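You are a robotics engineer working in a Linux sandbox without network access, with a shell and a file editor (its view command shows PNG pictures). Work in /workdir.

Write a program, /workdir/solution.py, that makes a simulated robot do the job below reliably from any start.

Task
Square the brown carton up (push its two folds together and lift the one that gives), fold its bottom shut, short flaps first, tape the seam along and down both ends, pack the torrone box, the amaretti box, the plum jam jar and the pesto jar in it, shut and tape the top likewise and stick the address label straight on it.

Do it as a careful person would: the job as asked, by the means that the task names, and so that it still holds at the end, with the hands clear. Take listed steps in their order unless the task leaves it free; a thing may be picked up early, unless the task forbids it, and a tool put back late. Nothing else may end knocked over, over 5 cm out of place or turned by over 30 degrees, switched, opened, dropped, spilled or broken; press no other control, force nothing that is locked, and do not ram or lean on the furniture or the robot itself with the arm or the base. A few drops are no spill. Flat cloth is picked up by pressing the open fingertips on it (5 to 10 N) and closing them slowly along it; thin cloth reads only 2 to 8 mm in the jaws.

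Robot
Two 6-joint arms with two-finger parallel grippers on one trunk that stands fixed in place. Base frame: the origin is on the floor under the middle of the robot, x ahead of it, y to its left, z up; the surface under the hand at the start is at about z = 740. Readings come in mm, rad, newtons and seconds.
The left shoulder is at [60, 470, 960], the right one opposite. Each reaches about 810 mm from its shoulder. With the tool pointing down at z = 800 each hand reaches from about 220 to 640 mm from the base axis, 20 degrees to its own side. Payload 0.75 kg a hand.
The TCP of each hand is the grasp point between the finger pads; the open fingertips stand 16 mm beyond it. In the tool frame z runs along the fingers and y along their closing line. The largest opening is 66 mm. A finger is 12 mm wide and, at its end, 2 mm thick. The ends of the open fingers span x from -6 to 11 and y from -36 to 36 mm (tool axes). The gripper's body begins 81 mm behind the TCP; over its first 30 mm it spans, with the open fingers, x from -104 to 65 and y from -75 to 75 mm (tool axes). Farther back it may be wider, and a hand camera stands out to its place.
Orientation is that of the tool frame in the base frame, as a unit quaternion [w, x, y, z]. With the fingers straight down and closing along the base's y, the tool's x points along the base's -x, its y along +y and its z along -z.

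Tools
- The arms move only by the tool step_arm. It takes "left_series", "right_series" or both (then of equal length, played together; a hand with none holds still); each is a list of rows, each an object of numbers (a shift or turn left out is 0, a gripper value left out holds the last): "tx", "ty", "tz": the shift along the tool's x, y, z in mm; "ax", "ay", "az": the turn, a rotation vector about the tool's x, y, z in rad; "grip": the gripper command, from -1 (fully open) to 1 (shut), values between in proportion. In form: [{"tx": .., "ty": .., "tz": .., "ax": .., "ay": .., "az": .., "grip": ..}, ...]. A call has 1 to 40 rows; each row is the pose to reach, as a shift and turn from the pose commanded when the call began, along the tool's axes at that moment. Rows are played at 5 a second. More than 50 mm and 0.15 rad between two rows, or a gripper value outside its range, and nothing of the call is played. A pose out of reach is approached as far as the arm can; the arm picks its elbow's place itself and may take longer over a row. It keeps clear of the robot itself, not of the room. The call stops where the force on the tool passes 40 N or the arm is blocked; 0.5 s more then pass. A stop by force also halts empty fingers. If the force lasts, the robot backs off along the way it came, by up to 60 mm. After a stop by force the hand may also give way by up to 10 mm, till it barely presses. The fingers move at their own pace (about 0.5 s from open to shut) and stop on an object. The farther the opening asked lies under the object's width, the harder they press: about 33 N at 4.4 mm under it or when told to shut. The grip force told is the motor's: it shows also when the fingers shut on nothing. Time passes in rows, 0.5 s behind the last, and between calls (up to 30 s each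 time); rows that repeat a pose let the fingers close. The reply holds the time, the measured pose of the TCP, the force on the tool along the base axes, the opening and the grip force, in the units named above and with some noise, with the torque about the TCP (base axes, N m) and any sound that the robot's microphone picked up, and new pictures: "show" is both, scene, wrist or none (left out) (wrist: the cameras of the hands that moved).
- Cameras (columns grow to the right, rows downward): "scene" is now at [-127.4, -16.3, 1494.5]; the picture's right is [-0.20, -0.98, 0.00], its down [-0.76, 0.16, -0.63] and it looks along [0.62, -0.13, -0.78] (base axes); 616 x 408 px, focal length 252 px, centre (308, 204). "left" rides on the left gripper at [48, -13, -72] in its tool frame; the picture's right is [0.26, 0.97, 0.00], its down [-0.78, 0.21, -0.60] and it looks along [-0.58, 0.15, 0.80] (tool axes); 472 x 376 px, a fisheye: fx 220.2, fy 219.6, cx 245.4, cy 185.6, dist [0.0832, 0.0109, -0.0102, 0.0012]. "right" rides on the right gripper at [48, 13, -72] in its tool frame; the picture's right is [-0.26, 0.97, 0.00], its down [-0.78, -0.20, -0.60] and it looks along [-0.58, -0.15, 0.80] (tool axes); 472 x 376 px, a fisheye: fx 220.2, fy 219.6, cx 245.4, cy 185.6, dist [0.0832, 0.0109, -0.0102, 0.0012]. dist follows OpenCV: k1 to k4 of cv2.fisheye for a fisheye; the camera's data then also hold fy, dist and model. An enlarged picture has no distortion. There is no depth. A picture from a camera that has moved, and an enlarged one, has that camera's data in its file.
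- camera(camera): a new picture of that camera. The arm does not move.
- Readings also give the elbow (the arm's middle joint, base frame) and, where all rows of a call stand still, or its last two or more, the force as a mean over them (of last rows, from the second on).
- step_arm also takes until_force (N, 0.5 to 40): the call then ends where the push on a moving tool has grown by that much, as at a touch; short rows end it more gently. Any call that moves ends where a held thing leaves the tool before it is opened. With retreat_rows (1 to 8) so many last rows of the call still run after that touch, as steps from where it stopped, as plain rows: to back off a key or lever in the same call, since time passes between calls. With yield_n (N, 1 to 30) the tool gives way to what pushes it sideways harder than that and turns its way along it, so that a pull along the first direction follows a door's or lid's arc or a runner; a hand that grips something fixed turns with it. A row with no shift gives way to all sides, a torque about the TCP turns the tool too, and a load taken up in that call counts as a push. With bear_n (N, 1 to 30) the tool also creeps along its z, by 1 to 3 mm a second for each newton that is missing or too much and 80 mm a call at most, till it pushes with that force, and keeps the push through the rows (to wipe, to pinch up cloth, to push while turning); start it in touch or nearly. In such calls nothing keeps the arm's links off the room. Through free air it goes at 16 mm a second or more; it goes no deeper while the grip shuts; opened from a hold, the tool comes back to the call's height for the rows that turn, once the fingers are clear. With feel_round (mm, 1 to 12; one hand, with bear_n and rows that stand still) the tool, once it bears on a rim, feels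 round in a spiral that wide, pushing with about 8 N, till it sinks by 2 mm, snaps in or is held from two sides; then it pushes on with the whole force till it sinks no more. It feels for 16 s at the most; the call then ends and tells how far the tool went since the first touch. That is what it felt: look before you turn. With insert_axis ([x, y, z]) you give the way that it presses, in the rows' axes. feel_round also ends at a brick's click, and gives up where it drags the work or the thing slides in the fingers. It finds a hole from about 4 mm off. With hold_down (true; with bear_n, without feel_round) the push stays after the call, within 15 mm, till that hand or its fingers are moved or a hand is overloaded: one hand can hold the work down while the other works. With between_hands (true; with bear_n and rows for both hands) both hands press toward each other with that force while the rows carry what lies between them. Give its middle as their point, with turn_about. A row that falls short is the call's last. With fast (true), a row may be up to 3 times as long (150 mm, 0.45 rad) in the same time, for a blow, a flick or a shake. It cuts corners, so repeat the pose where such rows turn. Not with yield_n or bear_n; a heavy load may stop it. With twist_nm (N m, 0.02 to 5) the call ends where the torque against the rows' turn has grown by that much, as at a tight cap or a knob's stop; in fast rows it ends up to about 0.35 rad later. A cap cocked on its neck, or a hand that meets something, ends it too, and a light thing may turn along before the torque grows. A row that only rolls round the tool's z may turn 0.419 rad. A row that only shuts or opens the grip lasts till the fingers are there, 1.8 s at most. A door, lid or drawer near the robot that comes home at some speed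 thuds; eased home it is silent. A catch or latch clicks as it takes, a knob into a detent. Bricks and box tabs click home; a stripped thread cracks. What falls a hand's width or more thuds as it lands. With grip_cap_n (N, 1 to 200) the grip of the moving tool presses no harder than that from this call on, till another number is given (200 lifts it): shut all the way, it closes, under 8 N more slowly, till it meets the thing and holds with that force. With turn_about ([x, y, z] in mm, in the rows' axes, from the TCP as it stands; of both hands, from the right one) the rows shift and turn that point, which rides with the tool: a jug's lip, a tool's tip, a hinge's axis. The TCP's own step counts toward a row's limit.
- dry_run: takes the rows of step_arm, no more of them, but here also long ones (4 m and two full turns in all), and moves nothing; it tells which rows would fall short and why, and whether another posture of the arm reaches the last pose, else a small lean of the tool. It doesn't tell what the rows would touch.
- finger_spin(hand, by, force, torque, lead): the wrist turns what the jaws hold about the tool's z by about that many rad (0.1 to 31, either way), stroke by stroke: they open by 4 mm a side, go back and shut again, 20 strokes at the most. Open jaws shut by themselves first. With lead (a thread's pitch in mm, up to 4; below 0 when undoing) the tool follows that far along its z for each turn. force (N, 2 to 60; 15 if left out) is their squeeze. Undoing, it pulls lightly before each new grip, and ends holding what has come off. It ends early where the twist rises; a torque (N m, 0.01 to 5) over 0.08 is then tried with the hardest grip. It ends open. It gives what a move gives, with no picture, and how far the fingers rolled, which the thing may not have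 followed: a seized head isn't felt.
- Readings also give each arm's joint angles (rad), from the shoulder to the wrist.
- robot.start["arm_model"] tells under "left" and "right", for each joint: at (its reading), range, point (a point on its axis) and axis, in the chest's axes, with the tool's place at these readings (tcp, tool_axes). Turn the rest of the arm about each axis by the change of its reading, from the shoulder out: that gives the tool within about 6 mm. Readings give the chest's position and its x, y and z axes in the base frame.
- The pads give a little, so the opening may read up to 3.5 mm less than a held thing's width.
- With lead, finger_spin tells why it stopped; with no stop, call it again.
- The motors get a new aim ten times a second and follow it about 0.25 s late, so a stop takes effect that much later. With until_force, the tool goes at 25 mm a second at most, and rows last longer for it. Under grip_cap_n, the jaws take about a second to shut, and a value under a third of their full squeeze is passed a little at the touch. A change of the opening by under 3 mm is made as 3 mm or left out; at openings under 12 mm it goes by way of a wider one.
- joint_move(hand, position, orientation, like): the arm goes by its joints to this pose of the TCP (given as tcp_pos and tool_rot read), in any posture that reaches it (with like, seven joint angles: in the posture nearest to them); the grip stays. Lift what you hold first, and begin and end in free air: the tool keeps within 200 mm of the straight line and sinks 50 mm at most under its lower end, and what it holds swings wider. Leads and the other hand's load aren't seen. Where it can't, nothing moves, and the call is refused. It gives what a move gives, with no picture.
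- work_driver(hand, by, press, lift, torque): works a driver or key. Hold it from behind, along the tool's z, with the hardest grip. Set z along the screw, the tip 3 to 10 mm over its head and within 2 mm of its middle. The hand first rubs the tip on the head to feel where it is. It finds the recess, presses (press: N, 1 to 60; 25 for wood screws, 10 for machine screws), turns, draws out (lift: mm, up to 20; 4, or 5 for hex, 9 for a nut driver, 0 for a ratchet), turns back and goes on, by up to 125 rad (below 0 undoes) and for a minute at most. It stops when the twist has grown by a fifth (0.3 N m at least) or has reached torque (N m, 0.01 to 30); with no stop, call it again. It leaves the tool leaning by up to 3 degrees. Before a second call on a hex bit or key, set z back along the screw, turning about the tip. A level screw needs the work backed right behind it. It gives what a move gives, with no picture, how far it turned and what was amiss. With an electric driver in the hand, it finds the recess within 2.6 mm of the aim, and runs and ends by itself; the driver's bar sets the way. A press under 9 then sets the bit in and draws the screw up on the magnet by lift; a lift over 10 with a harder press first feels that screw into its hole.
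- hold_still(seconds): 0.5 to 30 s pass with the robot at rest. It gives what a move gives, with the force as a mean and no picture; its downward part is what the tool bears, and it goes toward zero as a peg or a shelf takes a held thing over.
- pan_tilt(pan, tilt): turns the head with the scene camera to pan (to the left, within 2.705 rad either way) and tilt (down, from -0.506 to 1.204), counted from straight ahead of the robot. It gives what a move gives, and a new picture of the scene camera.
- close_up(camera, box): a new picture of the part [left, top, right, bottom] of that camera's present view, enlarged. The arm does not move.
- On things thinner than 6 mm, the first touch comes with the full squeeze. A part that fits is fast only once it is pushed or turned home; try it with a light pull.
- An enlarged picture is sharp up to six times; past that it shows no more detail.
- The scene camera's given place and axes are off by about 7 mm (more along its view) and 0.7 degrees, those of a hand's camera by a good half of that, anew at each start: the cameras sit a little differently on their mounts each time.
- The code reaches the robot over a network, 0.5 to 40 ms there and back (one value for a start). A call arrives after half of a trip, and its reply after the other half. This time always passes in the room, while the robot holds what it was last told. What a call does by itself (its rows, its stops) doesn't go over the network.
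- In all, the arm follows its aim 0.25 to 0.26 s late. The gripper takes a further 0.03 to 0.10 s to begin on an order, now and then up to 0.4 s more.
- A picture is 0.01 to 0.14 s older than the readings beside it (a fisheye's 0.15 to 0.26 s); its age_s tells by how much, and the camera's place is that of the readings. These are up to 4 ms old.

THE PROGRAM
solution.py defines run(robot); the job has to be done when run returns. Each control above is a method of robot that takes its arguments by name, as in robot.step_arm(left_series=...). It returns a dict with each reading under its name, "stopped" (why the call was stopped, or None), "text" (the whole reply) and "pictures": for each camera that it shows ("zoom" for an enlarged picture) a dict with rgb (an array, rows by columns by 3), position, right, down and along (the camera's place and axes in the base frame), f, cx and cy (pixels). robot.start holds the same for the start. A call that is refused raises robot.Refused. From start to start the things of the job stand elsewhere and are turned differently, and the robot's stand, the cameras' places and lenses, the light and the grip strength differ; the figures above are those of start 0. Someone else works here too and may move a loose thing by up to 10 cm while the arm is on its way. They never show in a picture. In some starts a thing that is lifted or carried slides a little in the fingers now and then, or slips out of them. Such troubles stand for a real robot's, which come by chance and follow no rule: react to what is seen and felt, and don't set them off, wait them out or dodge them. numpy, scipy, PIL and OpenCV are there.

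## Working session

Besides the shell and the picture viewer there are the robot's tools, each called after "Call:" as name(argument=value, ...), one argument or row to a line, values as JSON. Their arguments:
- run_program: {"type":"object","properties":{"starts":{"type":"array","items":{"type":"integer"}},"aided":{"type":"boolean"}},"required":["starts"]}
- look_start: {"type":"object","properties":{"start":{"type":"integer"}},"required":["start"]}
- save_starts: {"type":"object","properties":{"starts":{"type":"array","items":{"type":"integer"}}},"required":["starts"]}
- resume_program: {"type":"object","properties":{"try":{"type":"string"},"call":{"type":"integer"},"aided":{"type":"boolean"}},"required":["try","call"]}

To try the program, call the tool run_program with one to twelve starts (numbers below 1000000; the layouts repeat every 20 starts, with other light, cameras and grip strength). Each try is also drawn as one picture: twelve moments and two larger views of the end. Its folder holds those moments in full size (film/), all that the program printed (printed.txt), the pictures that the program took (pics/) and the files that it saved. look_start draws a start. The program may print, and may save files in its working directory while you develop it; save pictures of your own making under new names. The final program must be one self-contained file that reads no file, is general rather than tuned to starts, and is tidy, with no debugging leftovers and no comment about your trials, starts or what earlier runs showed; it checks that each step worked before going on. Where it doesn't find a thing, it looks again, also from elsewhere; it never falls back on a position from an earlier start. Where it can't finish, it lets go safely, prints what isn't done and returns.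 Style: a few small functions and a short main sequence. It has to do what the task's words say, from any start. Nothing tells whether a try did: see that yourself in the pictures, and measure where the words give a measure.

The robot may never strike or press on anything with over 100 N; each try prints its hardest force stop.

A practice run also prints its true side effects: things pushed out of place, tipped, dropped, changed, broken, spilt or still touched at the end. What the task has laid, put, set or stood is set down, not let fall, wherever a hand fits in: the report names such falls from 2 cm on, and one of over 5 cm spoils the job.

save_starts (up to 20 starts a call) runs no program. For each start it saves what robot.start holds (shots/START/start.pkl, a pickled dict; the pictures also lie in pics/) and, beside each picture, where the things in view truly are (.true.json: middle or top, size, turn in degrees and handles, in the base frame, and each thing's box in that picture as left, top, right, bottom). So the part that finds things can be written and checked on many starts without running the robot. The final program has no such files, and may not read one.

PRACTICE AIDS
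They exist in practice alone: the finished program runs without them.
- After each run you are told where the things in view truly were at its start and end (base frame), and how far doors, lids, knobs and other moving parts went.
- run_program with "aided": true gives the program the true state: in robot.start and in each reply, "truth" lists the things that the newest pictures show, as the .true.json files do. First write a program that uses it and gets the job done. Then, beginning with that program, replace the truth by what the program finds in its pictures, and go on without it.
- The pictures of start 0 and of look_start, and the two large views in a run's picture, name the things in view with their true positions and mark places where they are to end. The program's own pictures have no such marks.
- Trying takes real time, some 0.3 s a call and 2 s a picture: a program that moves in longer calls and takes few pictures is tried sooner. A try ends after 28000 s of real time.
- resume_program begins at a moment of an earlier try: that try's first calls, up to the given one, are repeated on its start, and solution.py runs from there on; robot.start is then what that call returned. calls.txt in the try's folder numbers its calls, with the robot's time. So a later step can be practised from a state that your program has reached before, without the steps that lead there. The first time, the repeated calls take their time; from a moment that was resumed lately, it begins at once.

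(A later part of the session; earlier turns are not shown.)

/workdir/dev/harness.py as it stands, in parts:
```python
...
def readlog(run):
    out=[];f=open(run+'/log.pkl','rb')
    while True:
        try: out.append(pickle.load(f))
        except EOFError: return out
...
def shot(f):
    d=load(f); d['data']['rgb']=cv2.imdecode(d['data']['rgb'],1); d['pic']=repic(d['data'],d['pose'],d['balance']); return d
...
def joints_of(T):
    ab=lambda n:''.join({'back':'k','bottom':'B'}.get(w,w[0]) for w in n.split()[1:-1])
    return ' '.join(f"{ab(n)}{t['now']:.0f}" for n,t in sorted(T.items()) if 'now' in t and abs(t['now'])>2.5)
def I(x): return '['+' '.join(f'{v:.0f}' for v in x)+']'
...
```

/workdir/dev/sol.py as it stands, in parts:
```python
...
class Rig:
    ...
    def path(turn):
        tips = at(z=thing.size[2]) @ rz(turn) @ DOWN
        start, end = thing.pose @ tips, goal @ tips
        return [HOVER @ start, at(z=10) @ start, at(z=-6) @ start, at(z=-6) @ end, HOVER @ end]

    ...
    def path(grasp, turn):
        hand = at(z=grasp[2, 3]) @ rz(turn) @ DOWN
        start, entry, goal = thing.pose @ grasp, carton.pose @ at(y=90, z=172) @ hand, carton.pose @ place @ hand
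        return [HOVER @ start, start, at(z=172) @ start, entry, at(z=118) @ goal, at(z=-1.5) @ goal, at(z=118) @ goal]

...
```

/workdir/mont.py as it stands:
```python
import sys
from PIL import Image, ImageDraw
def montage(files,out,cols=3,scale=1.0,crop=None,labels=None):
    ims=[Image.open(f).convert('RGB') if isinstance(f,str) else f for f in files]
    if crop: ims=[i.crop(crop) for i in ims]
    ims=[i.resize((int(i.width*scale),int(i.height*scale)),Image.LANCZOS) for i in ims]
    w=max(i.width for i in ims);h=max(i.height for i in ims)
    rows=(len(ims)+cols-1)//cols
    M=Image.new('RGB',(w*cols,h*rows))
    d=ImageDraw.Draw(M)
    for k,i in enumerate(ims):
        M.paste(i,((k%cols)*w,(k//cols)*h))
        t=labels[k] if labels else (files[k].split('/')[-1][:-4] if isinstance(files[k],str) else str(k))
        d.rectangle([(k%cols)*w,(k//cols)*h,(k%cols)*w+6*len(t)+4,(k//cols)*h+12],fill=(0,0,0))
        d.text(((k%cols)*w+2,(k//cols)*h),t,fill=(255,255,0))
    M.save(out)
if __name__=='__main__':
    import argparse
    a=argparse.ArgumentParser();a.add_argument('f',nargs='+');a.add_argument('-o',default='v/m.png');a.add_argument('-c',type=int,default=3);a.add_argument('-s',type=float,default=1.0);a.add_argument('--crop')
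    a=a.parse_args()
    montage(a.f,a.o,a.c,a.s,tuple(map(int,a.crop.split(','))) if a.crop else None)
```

```bash
cd /workdir && cat dev/harness.py && cat brief.sh says.sh && cat dev/calls.py dev/pics.py dev/ov.py dev/ed.py | head -120
```

```text
"""dev wrapper round sol.py: logs calls, pictures and checkpoints; can begin at a checkpoint"""
import sys,os,pickle,shutil,traceback,time,glob,numpy as np,cv2
sys.path.insert(0,'/workdir/dev')
import sol
np.set_printoptions(precision=1,suppress=True,linewidth=220)
def say(*a):
    with open('say.txt','a') as f: print(*a,file=f)
class Log:
    def __init__(s,robot,n=0):
        s.r=robot; s.start=robot.start; s.Refused=robot.Refused; s.f=open('log.pkl','wb'); s.n=n; s.T={}; s.fresh=[]; s.t=0; s.put('start',{},robot.start)
    def put(s,name,kw,r):
        d={k:v for k,v in r.items() if k!='pictures'}; s.t=r.get('time',s.t)
        if 'left_wrist_force' in r: s.last=d
        if r.get('pictures'):
            s.fresh=[]
            for t in r.get('truth',[]): k=t['name'].replace('brown carton','C'); s.T[k]=t; s.fresh.append(k)
        if r.get('stopped'): say('  !! stopped',s.n,r['stopped'][:70])
        for k in r:
            if 'sound' in k or 'reach' in k: say('  !',s.n,k,str(r[k])[:150])
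        pickle.dump((s.n,name,kw,d),s.f); s.f.flush()
    def __getattr__(s,name):
        def call(**kw):
            try: r=getattr(s.r,name)(**kw)
            except s.Refused as e: say('  !! refused',s.n,name,str(e)[:200]); raise
            s.n+=1; s.put(name,kw,r); return r
        return call
def readlog(run):
    out=[];f=open(run+'/log.pkl','rb')
    while True:
        try: out.append(pickle.load(f))
        except EOFError: return out
class Pack(pickle.Pickler):
    def persistent_id(s,o): return 'robot' if isinstance(o,Log) else None
    def reducer_override(s,o):
        if isinstance(o,sol.Style): return type(None),()
        if isinstance(o,sol.Picture): return repic,(o.data,o.pose,o.balance)
        return NotImplemented
def repic(data,pose,balance): p=sol.Picture(data,np.eye(4),balance); p.pose=pose; return p
class Unpack(pickle.Unpickler):
    def find_class(s,m,n):
        if m=='sol' and not hasattr(sol,n): return sol.Thing
        return super().find_class(m,n)
    def persistent_load(s,k): return s.robot
def load(f,robot=None):
    u=Unpack(open(f,'rb')); u.robot=robot; d=u.load(); rig=d['rig']
    class R: start=pickle.load(open('/workdir/shots/0/start.pkl','rb'))
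    new=sol.Rig(R)
    for k,v in new.__dict__.items():
        if k not in rig.__dict__: setattr(rig,k,v)
        for a,b in zip(*(([v],[getattr(rig,k)]) if not isinstance(v,(list,tuple)) else (v,getattr(rig,k)))):
            if isinstance(a,(sol.Thing,sol.Arm)):
                for kk,vv in a.__dict__.items(): b.__dict__.setdefault(kk,vv)
    return d
def dump(f,**d): Pack(open(f,'wb')).dump(d)
def wrap(owner,name,after=None,before=None):
    f=getattr(owner,name)
    def g(*a,**k):
        if before: before(*a,**k)
        r=f(*a,**k)
        if after: after(r,*a,**k)
        return r
    g.__name__=name; setattr(owner,name,g)
def mark(rig,tag):
    """a checkpoint that resume_program can begin from"""
    rig.wait(0.5); dump(f'ck_{tag}.pkl',rig=rig,n=rig.robot.n,t=rig.robot.t); say(f'== {tag} call {rig.robot.n} t {rig.robot.t:.0f} real {time.time()-T0:.0f}')
T0=time.time(); TAPING=(-204,34)
def begin(robot,ck=None):
    shutil.copy('/workdir/dev/sol.py','sol_used.py'); os.makedirs('shots',exist_ok=True); L=Log(robot)
    if ck:
        q=sol.vec(*robot.start['right_joint angles'],*robot.start['left_joint angles']).reshape(2,7)[:,sol.JOINTS]
        c=[load(f,L) for r in ck[0].split() for f in glob.glob(f"/workdir/runs/{r}*/ck_{ck[1]}.pkl")]
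        d=min(c,key=lambda d:sol.norm(q-[d['rig'].right.q,d['rig'].left.q])+abs(d.get('t',robot.start['time'])-robot.start['time'])*1e-3); rig=d['rig']; L.n=d['n']
        if hasattr(rig,'taping_place'): rig.taping_place=sol.spot(rig.taping_place[0,3],*TAPING)
    else: rig=sol.Rig(L)
    def keep(p,rig,camera,data,fix):
        p.data['n']=L.n; d=dict(data); d['rgb']=cv2.imencode('.png',data['rgb'])[1]; hv=rig.head_view; rig.head_view=None
        dump(f'shots/{L.n:04d}.pkl',rig=rig,camera=camera,data=d,pose=p.pose,balance=p.balance,T={k:L.T[k] for k in L.fresh}); rig.head_view=hv
    if 'FAKE' not in os.environ: wrap(sol.Rig,'picture',keep)
    return rig
def shot(f):
    d=load(f); d['data']['rgb']=cv2.imdecode(d['data']['rgb'],1); d['pic']=repic(d['data'],d['pose'],d['balance']); return d
def overlay(pic,parts,col=(255,0,0),im=None,k=1,hidden=()):
    if im is None: im=cv2.resize(pic.data['rgb'],None,fx=k,fy=k,interpolation=cv2.INTER_CUBIC)
    for u in pic.pixels(sol.outline(parts,pic.eye,4,hidden).points): cv2.circle(im,tuple(np.clip((u*k-.5)*16,-1e5,1e5).astype(int)),10,col,-1,cv2.LINE_AA,4)
    return im
def true_of(th,T):
    """the true x of a thing as far as the truth list gives it"""
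    from sol import vec,rz,apply,norm,wrapped
    if isinstance(th,sol.Carton):
        if 'C' not in T: return None
        c,yaw=vec(*T['C']['centre']),T['C']['yaw']+90
        if th.stance in('flat','lying'): return np.r_[c[:2],yaw]
        yaw=wrapped(yaw-th.x[2],180)+th.x[2]; return min((np.r_[c[:2]+s*apply(rz(yaw),(81.7,0,0))[:2],yaw] for s in(1,-1)),key=lambda x:norm(x-th.x[:3]))
    if isinstance(th,sol.Gun):
        t=T.get('red tape gun'); return t and np.r_[apply(sol.at(*t['centre'])@rz(t['yaw']),(37.5,8.5,0))[:2],t['yaw']]
    if isinstance(th,sol.Label):
        t=T.get('address label'); return t and np.r_[t['centre'][:2],wrapped(t['yaw']+90-th.x[2],180)+th.x[2]]
    t=T.get(th.name)
    if isinstance(th,sol.Box) and t: return np.r_[t['centre'][:2],th.x[2] if isinstance(th,sol.Jar) else wrapped(t['yaw']-th.x[2],180)+th.x[2]]
def joints_of(T):
    ab=lambda n:''.join({'back':'k','bottom':'B'}.get(w,w[0]) for w in n.split()[1:-1])
    return ' '.join(f"{ab(n)}{t['now']:.0f}" for n,t in sorted(T.items()) if 'now' in t and abs(t['now'])>2.5)
def I(x): return '['+' '.join(f'{v:.0f}' for v in x)+']'
def watch(verbose=2):
    share=[0]; wrap(sol,'fit',lambda r,*a,**k:share.__setitem__(0,r[1]))
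    def after(ok,rig,th,x,pic):
        L=rig.robot; T={k:L.T[k] for k in L.fresh}; t=true_of(th,T) if ok else None; e=None if t is None else th.x[:3]-t
        if th is rig.carton and th.stance=='flat' and e is not None: rig.gauge=e
        if not ok or verbose>1 or isinstance(th,sol.Carton) and th.stance!='flat' and verbose or e is not None and hasattr(rig,'gun_home') and np.abs(e-(0 if th is rig.carton else getattr(rig,'gauge',0))).max()>(7 if verbose else 99):
            say(f"   {L.n} {'hand' if pic.data.get('model')=='fisheye' else 'head'} {th.name[:7]} {'' if ok else 'MISS '}{share[0]:.2f}",I(th.x if ok else x),'' if e is None else 'err'+I(e),joints_of(T) if isinstance(th,sol.Carton) else '')
    wrap(sol.Rig,'measure',after)
    wrap(sol,'back_off',before=lambda rig:say('   RETRY',rig.robot.n,repr(sys.exc_info()[1])[8:100],' '.join(f'{f.name}:{f.lineno}' for f in traceback.extract_tb(sys.exc_info()[2])[1:-1])))
def drive(robot,first=0,last=99,ck=None,retry=False,verbose=2,setup=None):
    """runs the steps first..last of the job, from the checkpoint after step first-1 of run ck"""
    rig=begin(robot,ck and (ck,str(first-1))); watch(verbose); setup and setup(rig)
    for k,(name,step,*a) in list(enumerate(sol.job(rig)))[first:last+1]:
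        try: sol.insist(rig,step,*a) if retry else step(rig,*a)
        except Exception as e:
            say(f'FAIL {k} {repr(e)[:90]} call {rig.robot.n} @'+' '.join(f'{f.name}:{f.lineno}' for f in traceback.extract_tb(e.__traceback__)[1:])); rig.overview(); break
        mark(rig,str(k))
    return rig
def peek(rig,tag='',zoom=None,joints=False):
    """a picture, and what the truth says of the carton and where the hands are"""
    c=rig.carton; L=rig.robot
    rig.zoom(sol.corners(c.solid(c.x)) if zoom is None else sol.vec(zoom),60 if zoom is None else 70); T={k:L.T[k] for k in L.fresh}; d=L.last
    say(' *',L.n,tag,'C',I(T['C']['centre']+[T['C']['yaw']+90]) if 'C' in T else '',joints_of(T) if joints else '',*[f"{a.name[0]}{I(a.pose[:3,3])}F{I(d[a.name+'_wrist_force'])}" for a in rig.arms])
def gun_truth(g,pose):
    """the gun's true frame from the truth's two points; the turn about their line is taken from the pose"""
    from sol import vec,unit,axes,at,inv
    def fr(a,b): a=unit(a); b=unit(b-a*(a@b)); return axes(a,b,np.cross(a,b))
    c,h=vec(*g['centre']),vec(*g['handles'][0]); F=fr(c-h,pose[:3,1])@inv(fr(vec(93.4,17,0),vec(0,1,0))); F[:3,3]=c; return F@at(142,-51,0)
def begin_shot(robot,run,n_shot,n,ck):
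    """begins with the rig as it was at a picture of a run; ck=(run,step) gives the head's view"""
    rig=begin(robot,ck); new=load(glob.glob(f'/workdir/runs/{run}*/shots/{n_shot:04d}.pkl')[0],rig.robot)['rig']; new.head_view=rig.head_view; new.robot=rig.robot; new.robot.n=n; return new
def gunlook(rig,lid,tag='',wide=90):
    """where the roller is, truly and as read, in the lid's frame"""
    from sol import vec,inv,corners,apply,at,HANDLE,difference
    L=rig.robot; arm=rig.right; F=arm.pose@rig.gun.in_hand; rig.zoom(np.r_[apply(F,[(0,0,0),(-200,50,0)]),apply(lid,[(0,-118,-40),(0,118,-40)])],wide*.5); T={k:L.T[k] for k in L.fresh}
    G=at(*np.r_[getattr(rig,'gauge',vec(-4,-1))[:2],0]); d=lambda F:(lambda M:I([*M[:3,3],np.degrees(np.arcsin(-M[1,0])),np.degrees(np.arcsin(M[0,0]))]))(inv(lid)@F)
    t=T.get('red tape gun'); c=T.get('C'); ct=true_of(rig.carton,T) if c else None
    say(f' g{L.n} {tag} read',d(F),'true',d(G@gun_truth(t,F)) if t else '-','C',I(np.r_[apply(inv(lid)@G,[*ct[:2],0])[:2],ct[2]-sol.yaw_of(lid),c['centre'][2]]) if c else '-','F',I(inv(lid)[:3,:3]@L.last['right_wrist_force']),f'w{arm.width:.1f}',' '.join(w for w in joints_of(T).split() if w[0] in 'kf' and len(w)>3),[n for n in T if 'tape' in n and 'gun' not in n] or '')
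#!/bin/bash
# brief.sh [run] : only troubles and the last step reached
cd /workdir/runs; N=${1:-$(ls | sort | tail -1 | cut -c1-3)}; for d in ${N}_*; do echo "# $d $(grep '^==' $d/say.txt | tail -1)"; grep -v '^==' $d/say.txt | grep "${2:-RETRY\|FAIL\|!!}" | cut -c1-${3:-170}; done
#!/bin/bash
# says.sh [run number] : logs of the newest (or given) run
cd /workdir/runs; N=${1:-$(ls | sort | tail -1 | cut -c1-3)}; for d in ${N}_*; do echo "# $d"; cut -c1-${2:-230} $d/say.txt; done
"""calls.py RUN FROM TO [arms] : believed fingertip places, forces and widths after each call"""
import sys; sys.path.insert(0,'/workdir/dev')
from harness import *
from sol import *
run=glob.glob('/workdir/runs/'+sys.argv[1])[0]; a,b=int(sys.argv[2]),int(sys.argv[3]); which=sys.argv[4] if len(sys.argv)>4 else 'lr'
rig=load(sorted(glob.glob(run+'/shots/*.pkl'))[-1])['rig']
for n,name,kw,d in readlog(run):
    if a<=n<=b:
        out=f"{n} {name[:6]}"
        if 'left_joint angles' in d:
            for arm in rig.arms:
                if arm.name[0] in which and (arm.name+'_series' in kw or kw.get('hand')==arm.name or name=='hold_still' or 'a' in which):
                    arm.read(d); out+=f" {arm.name[0]}{len(kw.get(arm.name+'_series',[]))}{I(arm.pose[:3,3])} F{I(d[arm.name+'_wrist_force'])} w{arm.width:.0f}"
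        print(out,'STOP' if d.get('stopped') else '',d.get('sound','') or '')
"""pics.py RUN cols scale N.. : montage of a run's shots -> v/a.png"""
import sys; sys.path[:0]=['/workdir/dev','/workdir']
from harness import *
from mont import montage
from PIL import Image
run=glob.glob(f'/workdir/runs/{sys.argv[1]}*')[0]; N=[int(a) for a in sys.argv[4:]]
montage([Image.fromarray(shot(f'{run}/shots/{n:04d}.pkl')['data']['rgb']) for n in N],'/workdir/v/a.png',int(sys.argv[2]),float(sys.argv[3]),labels=list(map(str,N)))
"""ov.py cols scale RUN:N[:thing].. : shots with the outline of the things as believed before the picture -> v/a.png"""
import sys; sys.path[:0]=['/workdir/dev','/workdir']
from harness import *
from mont import montage
from PIL import Image
ims=[]
for a in sys.argv[3:]:
    run,n,*w=a.split(':'); d=shot(glob.glob(f'/workdir/runs/{run}*/shots/{int(n):04d}.pkl')[0]); rig=d['rig']; im=d['data']['rgb'].copy()
    for th in (rig.carton,rig.gun,rig.label,*rig.goods):
        if th.x is not None and any(th.name.startswith(k) for k in w): overlay(d['pic'],th.visible(th.x),im=im)
    ims.append(Image.fromarray(im))
montage(ims,'/workdir/v/a.png',int(sys.argv[1]),float(sys.argv[2]),labels=sys.argv[3:])
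def sub(f,a,b,n=1):
    f=f if '/' in f else f'/workdir/src/{f}.py'; s=open(f).read(); assert a in s,(f,a); assert n==0 or s.count(a)==1,('ambiguous',f,a); open(f,'w').write(s.replace(a,b))
def cut(f,a,b,new):
    """replaces from the start of a up to the start of b (None: the end)"""
    f=f if '/' in f else f'/workdir/src/{f}.py'; s=open(f).read(); i=s.index(a); j=len(s) if b is None else s.index(b,i+1); open(f,'w').write(s[:i]+new+s[j:])
```

```bash
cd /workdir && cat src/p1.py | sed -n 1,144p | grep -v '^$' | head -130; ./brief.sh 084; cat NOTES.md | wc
```

```text
"""Makes up a carton, packs it, tapes it shut and labels it.
Lengths are in mm and angles in degrees, except joint angles (rad). Poses are 4 x 4 matrices; the pose of a hand
is that of the point between its fingertips.
"""
import re
from collections import namedtuple
from functools import cache, cached_property, partial
from itertools import pairwise, product
import cv2
import numpy as np
from numpy.linalg import inv, norm
from scipy.spatial.transform import Rotation
TABLE = 740.0
class Trouble(Exception):
    """A step did not come out as it should."""
def check(ok, what):
    if not ok:
        raise Trouble(what)
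# ------------------------------------------------------------------------------------------------------ geometry
Part = namedtuple('Part', 'pose half sides')
def vec(*values):
    return np.array(values, float)
def unit(v):
    return v / norm(v, axis=-1, keepdims=True)
def at(x=0.0, y=0.0, z=0.0):
    return vec([1, 0, 0, x], [0, 1, 0, y], [0, 0, 1, z], [0, 0, 0, 1])
def turned(x=0.0, y=0.0, z=0.0):
    """The turn by this rotation vector."""
    pose = np.eye(4)
    pose[:3, :3] = cv2.Rodrigues(np.radians(vec(x, y, z)))[0]
    return pose
def rx(angle):
    return turned(x=angle)
def ry(angle):
    return turned(y=angle)
def rz(angle):
    return turned(z=angle)
def axes(x, y, z, origin=(0, 0, 0)):
    pose = at(*origin)
    pose[:3, :3] = Rotation.from_matrix(np.c_[x, y, z]).as_matrix()
    return pose
def spot(x, y, yaw=0.0):
    """A pose on the table."""
    return at(x, y, TABLE) @ rz(yaw)
def yaw_of(pose):
    return np.degrees(np.arctan2(pose[1, 0], pose[0, 0]))
def apply(pose, points):
    return np.asarray(points, float) @ pose[:3, :3].T + pose[:3, 3]
def difference(a, b):
    """Shift and turn from pose a to pose b, along the base axes."""
    return b[:3, 3] - a[:3, 3], np.degrees(cv2.Rodrigues(b[:3, :3] @ a[:3, :3].T)[0].ravel())
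def distance(a, b):
    return norm(a[:3, 3] - b[:3, 3])
def blend(a, b, share):
    shift, turn = difference(a, b)
    pose = turned(*turn * share) @ a
    pose[:3, 3] = a[:3, 3] + shift * share
    return pose
def subdivide(paths, step, angle):
    """Cuts paths of equally many poses into common steps of at most this length and angle."""
    steps = [[] for _ in paths]
    for legs in zip(*map(pairwise, paths)):
        count = 1 + int(max(max(norm(s) / step, norm(t) / angle) for s, t in (difference(*leg) for leg in legs)))
        for poses, leg in zip(steps, legs):
            poses += [blend(*leg, (i + 1) / count) for i in range(count)]
    return steps
def wrapped(angle, period=360.0):
    return (angle + period / 2) % period - period / 2
def block(pose, x, y, z, sides=4):
    """A box over these ranges of the pose's axes; with many sides, a cylinder along z."""
    ranges = vec(x, y, z)
    return Part(pose @ at(*ranges.mean(1)), np.ptp(ranges, axis=1) / 2, sides)
def disc(pose, radius, z):
    return block(pose, (-radius, radius), (-radius, radius), z, 24)
def grid(*values):
    return vec(*product(*values))
def span(low, high, step):
    return np.linspace(low, high, 1 + int(np.ceil(abs(high - low) / step)))
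def gaps(points, parts):
    """Distance of each point from the nearest part, below zero inside it."""
    nearest = np.full(len(points), np.inf)
    for pose, half, sides in parts:
        local = np.abs((points - pose[:3, 3]) @ pose[:3, :3])
        beyond = local - half if sides == 4 else np.c_[norm(local[:, :2], axis=1), local[:, 2]] - half[1:]
        nearest = np.minimum(nearest, norm(np.maximum(beyond, 0), axis=1) + np.minimum(beyond.max(1), 0))
    return nearest
def corners(parts):
    return np.concatenate([apply(pose, grid(*[(-1, 1)] * 3) * half) for pose, half, _ in parts])
# 084_start0 == 2 call 239 t 230 real 210
  !! stopped 273 stopped in row 5 (left hand): the force on the tool passed its limit a
   RETRY 273 'a move was stopped (stopped in row 5 (left hand): the force on the tool passed its limit at square_up:1195 overbend:1175 play:774 recover:788
   RETRY 295 'the walls fall back') square_up:1197
   RETRY 316 'the walls fall back') square_up:1197
FAIL 3 Trouble('the walls fall back') call 370 @insist:1791 square_up:1197 check:25
# 084_start1 == 6 call 327 t 404 real 369
  !! stopped 259 stopped in row 14 (right hand): the force on the tool passed its limit
   RETRY 259 'a move was stopped (stopped in row 14 (right hand): the force on the tool passed its limit  square_up:1195 overbend:1176 play:774 recover:788
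  !! stopped 277 stopped in row 4 (right hand): the held thing left the tool; the comma
   RETRY 408 'a hand is held up') tape_seam:1693 reach:798
  !! refused 418 joint_move it found no way there; nothing moved
   RETRY 430 'the carton is not to be seen') tape_seam:1674 shift_carton:1263 find:964
   RETRY 443 'the carton is not to be seen') tape_seam:1674 shift_carton:1263 find:964
FAIL 7 Trouble('the carton is not to be seen') call 456 @insist:1791 tape_seam:1674 shift_carton:1263 find:964 check:25
# 084_start2 == 19 call 760 t 1094 real 1219
# 084_start3 == 9 call 505 t 694 real 674
   RETRY 373 'the tape gun was moved') tape_seam:1675 take_gun:1617 take:1398
   RETRY 522 'a hand is held up') pack:1522 carry:1418 reach:798
FAIL 10 Trouble('the left arm cannot follow its path') call 522 @insist:1790 g:59 back_off:1777 put_back:1430 play:768 plan:289 check:25
# 084_start4 == 0 call 110 t 103 real 100
   RETRY 137 'the torrone box was moved') make_room:1506 set_aside:1501 move_to:1440 carry:1415 take:1398
  !! stopped 154 stopped in row 5 (left hand): the held thing left the tool; the comman
   RETRY 154 'a move was stopped (stopped in row 5 (left hand): the held thing left the tool; the command make_room:1506 set_aside:1501 move_to:1440 carry:1417 play:774 r
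   RETRY 165 'the torrone box was moved') make_room:1506 set_aside:1501 move_to:1440 carry:1415 take:1398
FAIL 1 Trouble('the torrone box was moved') call 175 @insist:1791 make_room:1506 set_aside:1501 move_to:1440 carry:1415 take:1398 check:25
# 084_start5 
   RETRY 104 'the amaretti box is not to be seen') survey:1061 find:964
   RETRY 205 'the amaretti box is not to be seen') survey:1061 find:964
   RETRY 308 'the amaretti box is not to be seen') survey:1061 find:964
FAIL 0 Trouble('the amaretti box is not to be seen') call 408 @insist:1791 survey:1061 find:964 check:25
# 084_start7 == 0 call 116 t 107 real 106
   RETRY 140 'there is no room for the fingers beside the amaretti box') make_room:1506 set_aside:1498 draw_out:1466
   RETRY 146 'there is no room for the fingers beside the amaretti box') make_room:1506 set_aside:1498 draw_out:1466
   RETRY 152 'there is no room for the fingers beside the amaretti box') make_room:1506 set_aside:1498 draw_out:1466
FAIL 1 Trouble('there is no room for the fingers beside the amaretti box') call 158 @insist:1791 make_room:1506 set_aside:1498 draw_out:1466 check:25
# 084_start8 == 0 call 108 t 96 real 94
   RETRY 135 'the torrone box was moved') make_room:1506 set_aside:1501 move_to:1440 carry:1415 take:1398
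   RETRY 175 'a hand is held up') make_room:1506 set_aside:1501 move_to:1440 carry:1415 take:1401 reach:798
  !! stopped 224 stopped in row 1 (left hand): the held thing left the tool; the comman
   RETRY 224 'a move was stopped (stopped in row 1 (left hand): the held thing left the tool; the command make_room:1506 set_aside:1501 move_to:1440 carry:1418 reach:796 
  !! stopped 253 stopped in row 1 (left hand): the force on the tool passed its limit a
FAIL 1 Trouble('a move was stopped (stopped in row 1 (left hand): the force on the tool passed it call 253 @insist:1791 make_room:1506 set_aside:1501 move_to:1440 carry:1
     41    1242    7285
```

```bash
cd /workdir && sed -n 1,60p runs/084_start0/say.txt | cut -c1-150; python3 dev/calls.py 084_start0 250 300 lr
```

```text
== 0 call 111 t 103 real 101
== 1 call 225 t 215 real 196
== 2 call 239 t 230 real 210
  !! stopped 273 stopped in row 5 (left hand): the force on the tool passed its limit a
   RETRY 273 'a move was stopped (stopped in row 5 (left hand): the force on the tool passed its limit at square_up:1195 overbend:1175 play:774 recove
   RETRY 295 'the walls fall back') square_up:1197
   RETRY 316 'the walls fall back') square_up:1197
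FAIL 3 Trouble('the walls fall back') call 370 @insist:1791 square_up:1197 check:25
250 step_a r1[320 -459 763] F[-0 2 -5] w56  
251 step_a l5[325 -43 743] F[-5 8 8] w56 r5[321 -460 743] F[-7 -4 26] w56  
252 step_a l1[324 -42 747] F[1 -4 -5] w56 r1[323 -460 754] F[3 -1 -5] w56  
253 step_a l1[324 -43 748] F[6 -8 -5] w56 r1[321 -459 755] F[2 -3 -5] w56  
254 step_a l1[323 -41 746] F[3 -3 -0] w56 r1[320 -458 753] F[0 -1 3] w56  
255 step_a r3[321 -458 744] F[-3 2 3] w56  
256 step_a r1[322 -459 745] F[-4 2 2] w56  
257 step_a l5[329 -49 744] F[-5 15 10] w56 r5[328 -450 745] F[4 -9 -3] w56  
258 step_a r17[329 -428 813] F[4 -17 1] w56  
259 step_a l2[335 -42 745] F[7 -6 -3] w55 r2[324 -420 831] F[-1 -3 -4] w56  
260 step_a r18[327 -290 903] F[-3 -5 9] w56  
261 hold_s l0[333 -40 743] F[3 -2 -3] w56 r0[328 -289 903] F[-3 -3 7] w56  
262 step_a r13[322 -458 842] F[-3 3 1] w56  
263 step_a l4[324 25 827] F[4 -6 -3] w56 r4[323 -499 890] F[1 1 -4] w56  
264 close_  
265 step_a l1[324 26 827] F[4 -6 -3] w56  
266 step_a r1[322 -499 892] F[0 0 -4] w36  
267 joint_ l0[318 16 816] F[1 -1 3] w56  
268 joint_ r0[326 -440 895] F[-0 -0 2] w36  
269 close_  
270 step_a l3[319 -36 748] F[-3 4 4] w56 r3[324 -402 856] F[0 -2 3] w36  
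271 step_a l1[320 -39 749] F[-2 4 3] w56  
272 step_a l1[319 -40 749] F[4 -4 -3] w56  
273 step_a l5[324 -41 745] F[-1 3 4] w55 r5[335 -403 831] F[3 -4 -2] w36 STOP 
274 step_a l7[323 -15 863] F[4 -5 -3] w56  
275 step_a r7[332 -428 951] F[1 1 -4] w36  
276 joint_ l0[394 473 1025] F[6 -1 2] w56  
277 joint_ r0[393 -476 1028] F[-2 -1 -3] w36  
278 close_  
279 step_a l1[393 473 1024] F[5 0 0] w56  
280 step_a r1[393 -476 1029] F[-1 -0 -2] w36  
281 joint_ l0[322 23 816] F[1 -0 3] w56  
282 joint_ r0[335 -437 876] F[1 -1 3] w36  
283 close_  
284 step_a l3[323 -29 748] F[-4 4 3] w56 r3[333 -398 837] F[1 -1 3] w36  
285 step_a l1[325 -30 748] F[-3 4 0] w56  
286 step_a l1[324 -31 748] F[3 -4 -4] w56  
287 step_a l5[325 -44 747] F[-5 8 8] w56 r5[332 -372 811] F[1 -1 4] w36  
288 step_a r20[331 -242 881] F[-5 -2 0] w36  
289 hold_s l0[325 -46 748] F[-2 5 7] w56 r0[332 -241 881] F[-5 -1 1] w36  
290 step_a l8[321 142 909] F[4 -3 -2] w56  
291 step_a r17[330 -151 840] F[-4 -4 1] w36  
292 hold_s l0[320 144 909] F[3 -3 -2] w56 r0[330 -150 840] F[-3 -3 0] w36  
293 step_a r16[330 -251 939] F[7 2 -0] w36  
294 step_a r5[330 -421 939] F[-4 2 0] w36  
295 close_  
296 step_a l7[318 169 1032] F[-1 -0 -4] w56  
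297 step_a r7[330 -449 1058] F[1 1 -4] w36  
298 joint_ l0[394 473 1024] F[-6 -0 -3] w56  
299 joint_ r0[394 -476 1026] F[-6 -0 -2] w36  
300 close_  
```

```bash
cd /workdir && python3 dev/ov.py 3 1 084_start0:264:c 084_start0:269:c 084_start0:278:c 084_start0:283:c 084_start0:295:c 084_start0:300:c; python3 - <<'E'
import sys; sys.path.insert(0,'/workdir/dev')
from harness import *
for n in (264,269,278,283,295,300):
    d=shot(f'/workdir/runs/084_start0/shots/{n:04d}.pkl'); T=d['T']; print(n,I(d['rig'].carton.x),T.get('C',{}).get('centre'),T.get('C',{}).get('yaw'),joints_of(T))
for n,name,kw,d in readlog('/workdir/runs/084_start0'):
    if n==273: print(d['text'][:900])
E
```

```text
264 [328 -170 -0 2 -0 0 -0 -0] [326.0, -167.0, 742.0] -90.0 k142 l38 r38
269 [324 -168 0 37 -0 -0 -0 -0] [326.0, -167.0, 742.0] -90.0 k142 l38 r38
278 [324 -168 0 37 -0 -0 -0 -0] [332.0, -160.0, 742.0] -89.0 k151 r29
283 [330 -160 1 29 -0 -0 -0 -0] [332.0, -160.0, 742.0] -89.0 k151 l29 r29
295 [330 -160 1 29 -0 -0 -0 -0] [336.0, -161.0, 742.0] -90.0 k162 l18 r18
300 [333 -162 0 18 -0 -0 -0 -0] [336.0, -161.0, 742.0] -90.0 k162 r18
time: 277.5
left_tcp_pos: [329.5, -29.4, 758.5]
left_tool_rot: [0.24, 0.675, -0.655, 0.239]
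left_wrist_force: [-1.1, 3.1, 4.0]
left_wrist_torque: [-0.07, -0.18, 0.17]
left_gripper_width: 55.4
left_finger_force: 0.1
left_joint angles: [0.946, 0.782, 0.0, 1.607, 1.192, 0.407, 1.499]
left_elbow: [207.9, 264.1, 1131.0]
right_tcp_pos: [354.2, -423.3, 849.4]
right_tool_rot: [0.057, 0.064, 0.918, 0.387]
right_wrist_force: [2.8, -3.9, -2.4]
right_wrist_torque: [-0.04, 0.04, 0.05]
right_gripper_width: 36.0
right_finger_force: 0.3
right_joint angles: [-0.342, 0.204, 0.0, 2.374, 1.011, 1.004, -0.969]
right_elbow: [172.1, -510.2, 1242.1]
left joints allow a turn about the tool's z of: [4.538, -1.571]
right joints allow a turn about the tool's z of: [4.014, -2.094]
chest position: [0.1, 0.2, 960.1]
chest axes: [[1.0, 0.0, 0.0001], [0.0, 1.0, -0.0001], [-0.0001, 0.0001, 1.0]]
head pan, tilt: [-0.099, 
```

View /workdir/v/a.png

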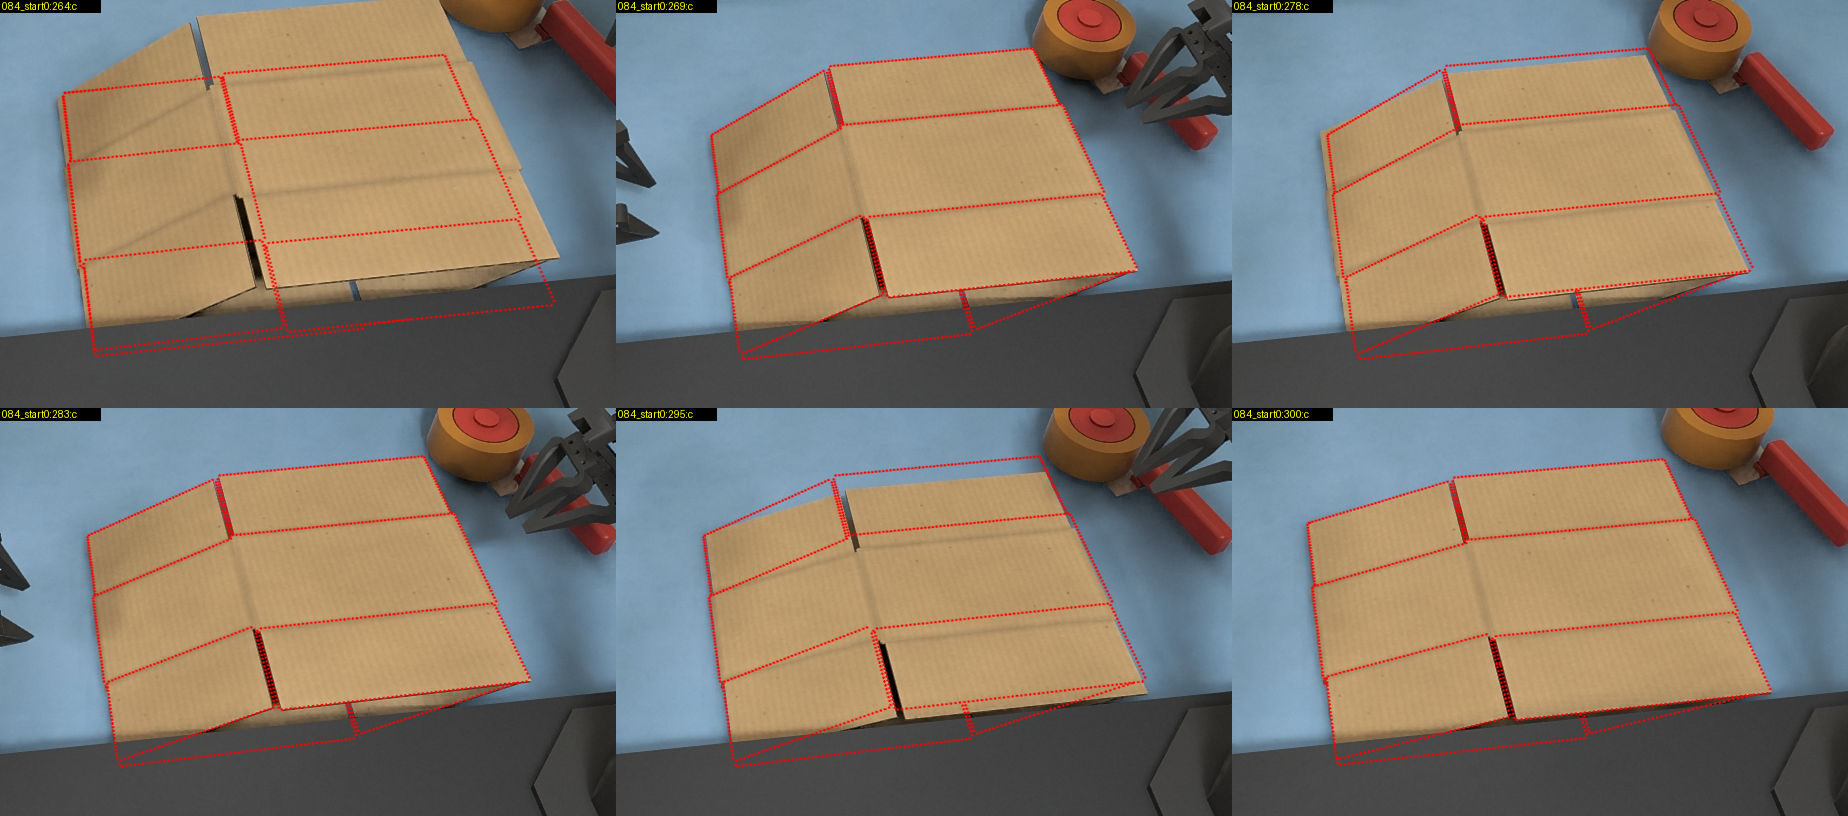

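```bash
cd /workdir && python3 - <<'E'
import sys; sys.path.insert(0,'/workdir/dev')
from harness import *
seen=0
for r in sorted(glob.glob('/workdir/runs/0[678]*')):
    try: L=readlog(r)
    except Exception as e: continue
    for n,name,kw,d in L:
        if d.get('stopped') and 'held thing' not in d['stopped']: print(r[-12:],n,name,d['stopped'][:260])
E
python3 dev/calls.py 084_start1 248 262 lr; cat runs/084_start1/printed.txt | tail -5; ls runs/084_start1
```

```text
s/084_start0 273 step_arm stopped in row 5 (left hand): the force on the tool passed its limit at 40 N (the readings are from after the stop); the commanded pose is now the measured one
s/084_start1 259 step_arm stopped in row 14 (right hand): the force on the tool passed its limit at 44 N (the readings are from after the stop); the commanded pose is now the measured one
s/084_start8 253 step_arm stopped in row 1 (left hand): the force on the tool passed its limit at 46 N (the readings are from after the stop); the commanded pose is now the measured one
248 step_a l4[348 23 826] F[6 -6 -3] w55 r4[341 -499 891] F[1 1 -3] w56  
249 close_  
250 step_a l1[348 24 826] F[5 -5 -2] w55  
251 step_a r1[341 -500 892] F[-1 1 -3] w36  
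252 joint_ l0[339 16 817] F[2 -1 3] w55  
253 joint_ r0[344 -441 894] F[0 -2 2] w36  
254 close_  
255 step_a l3[338 -35 746] F[-3 5 4] w55 r3[345 -402 855] F[1 -1 3] w36  
256 step_a l1[339 -39 749] F[-2 4 0] w55  
257 step_a l1[339 -39 748] F[5 -7 -5] w55  
258 step_a l5[343 -39 746] F[-12 26 18] w55 r5[353 -402 827] F[-2 -23 14] w38  
259 step_a r18[358 -303 913] F[2 0 0] w34 STOP 
260 step_a l7[351 -8 858] F[3 -4 -3] w55  
261 step_a r7[356 -334 1027] F[1 1 -4] w33  
262 joint_ l0[398 481 1023] F[6 -1 2] w55  
calls.txt
ck_0.pkl
ck_1.pkl
ck_2.pkl
ck_3.pkl
ck_4.pkl
ck_5.pkl
ck_6.pkl
film
film.png
log.pkl
pics
printed.txt
say.txt
shots
sol_used.py
solution.py
```

```bash
cd /workdir && python3 dev/calls.py 084_start1 375 420 lr | cut -c1-110; ls runs/084_start1/shots | tr '\n' ' ' | tail -c 500
```

```text
375 step_a r1[454 -587 762] F[1 -2 0] w22  
376 step_a r1[454 -587 762] F[2 -1 0] w22  
377 step_a r18[519 -567 886] F[-8 2 -4] w22  
378 step_a r1[519 -567 886] F[-4 -1 -2] w22  
379 step_a r7[497 -574 923] F[-12 2 -5] w22  
380 step_a r40[453 -537 985] F[-5 3 -5] w22  
381 step_a r7[585 -486 1039] F[-11 5 -7] w22  
382 hold_s l0[378 -42 898] F[2 -1 -1] w66 r0[587 -487 1040] F[-11 4 -5] w22  
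383 camera  
384 close_  
385 step_a l1[378 -42 898] F[1 -2 -2] w66  
386 joint_ l0[380 -43 988] F[4 -4 -2] w66  
387 joint_ l0[314 -125 1122] F[-3 9 -4] w66  
388 joint_ l0[321 -142 1033] F[-4 10 -2] w66  
389 close_  
390 step_a l1[320 -142 1003] F[6 -17 3] w66  
391 step_a l1[320 -141 1003] F[3 -6 -1] w66  
392 step_a l1[320 -141 1004] F[1 -4 -3] w66  
393 step_a l9[310 -151 939] F[0 -2 9] w66  
394 close_  
395 step_a r4[551 -472 941] F[0 -1 -1] w22  
396 step_a r1[552 -471 941] F[-5 3 -2] w22  
397 step_a r1[555 -475 941] F[-8 4 -2] w22  
398 step_a r14[539 -448 957] F[0 -0 -8] w22  
399 step_a r28[465 -327 1131] F[2 -1 -7] w22  
400 step_a r1[463 -324 1141] F[6 0 -2] w22  
401 step_a r1[462 -325 1138] F[7 2 -1] w22  
402 hold_s l0[316 -143 919] F[-2 1 4] w66 r0[461 -325 1139] F[7 2 -1] w22  
403 camera  
404 close_  
405 step_a r21[414 -253 1120] F[3 -7 -5] w22  
406 step_a l3[339 -129 970] F[0 -1 -4] w66  
407 step_a l1[333 -133 982] F[-2 2 1] w14  
408 step_a l18[325 -130 1021] F[-4 -12 16] w21  
409 step_a l7[410 -69 1092] F[-11 11 -8] w2  
410 step_a r17[528 -437 1157] F[-7 3 -8] w22  
411 step_a r40[402 -558 966] F[-7 0 -6] w22  
412 step_a r7[503 -572 950] F[-13 1 -6] w22  
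413 step_a r28[463 -586 766] F[0 -1 3] w22  
414 step_a r1[461 -586 765] F[1 -0 3] w45  
415 step_a r4[460 -585 839] F[1 -0 -4] w45  
416 joint_ r0[446 -524 939] F[1 -2 -4] w45  
417 joint_ r0[401 -473 1028] F[1 1 -2] w45  
418 step_a r8[396 -471 1157] F[-7 -0 -5] w45  
419 joint_ l0[504 211 1060] F[11 -5 2] w2  
420 joint_ l0[401 477 1032] F[7 -1 9] w2  
.pkl 0305.pkl 0312.pkl 0317.pkl 0324.pkl 0325.pkl 0326.pkl 0328.pkl 0336.pkl 0343.pkl 0344.pkl 0345.pkl 0346.pkl 0347.pkl 0348.pkl 0349.pkl 0350.pkl 0354.pkl 0361.pkl 0362.pkl 0368.pkl 0371.pkl 0383.pkl 0384.pkl 0389.pkl 0394.pkl 0403.pkl 0404.pkl 0422.pkl 0423.pkl 0424.pkl 0425.pkl 0426.pkl 0427.pkl 0428.pkl 0429.pkl 0430.pkl 0435.pkl 0436.pkl 0437.pkl 0438.pkl 0439.pkl 0440.pkl 0441.pkl 0442.pkl 0443.pkl 0448.pkl 0449.pkl 0450.pkl 0451.pkl 0452.pkl 0453.pkl 0454.pkl 0455.pkl 0456.pkl 0457.pkl 
```

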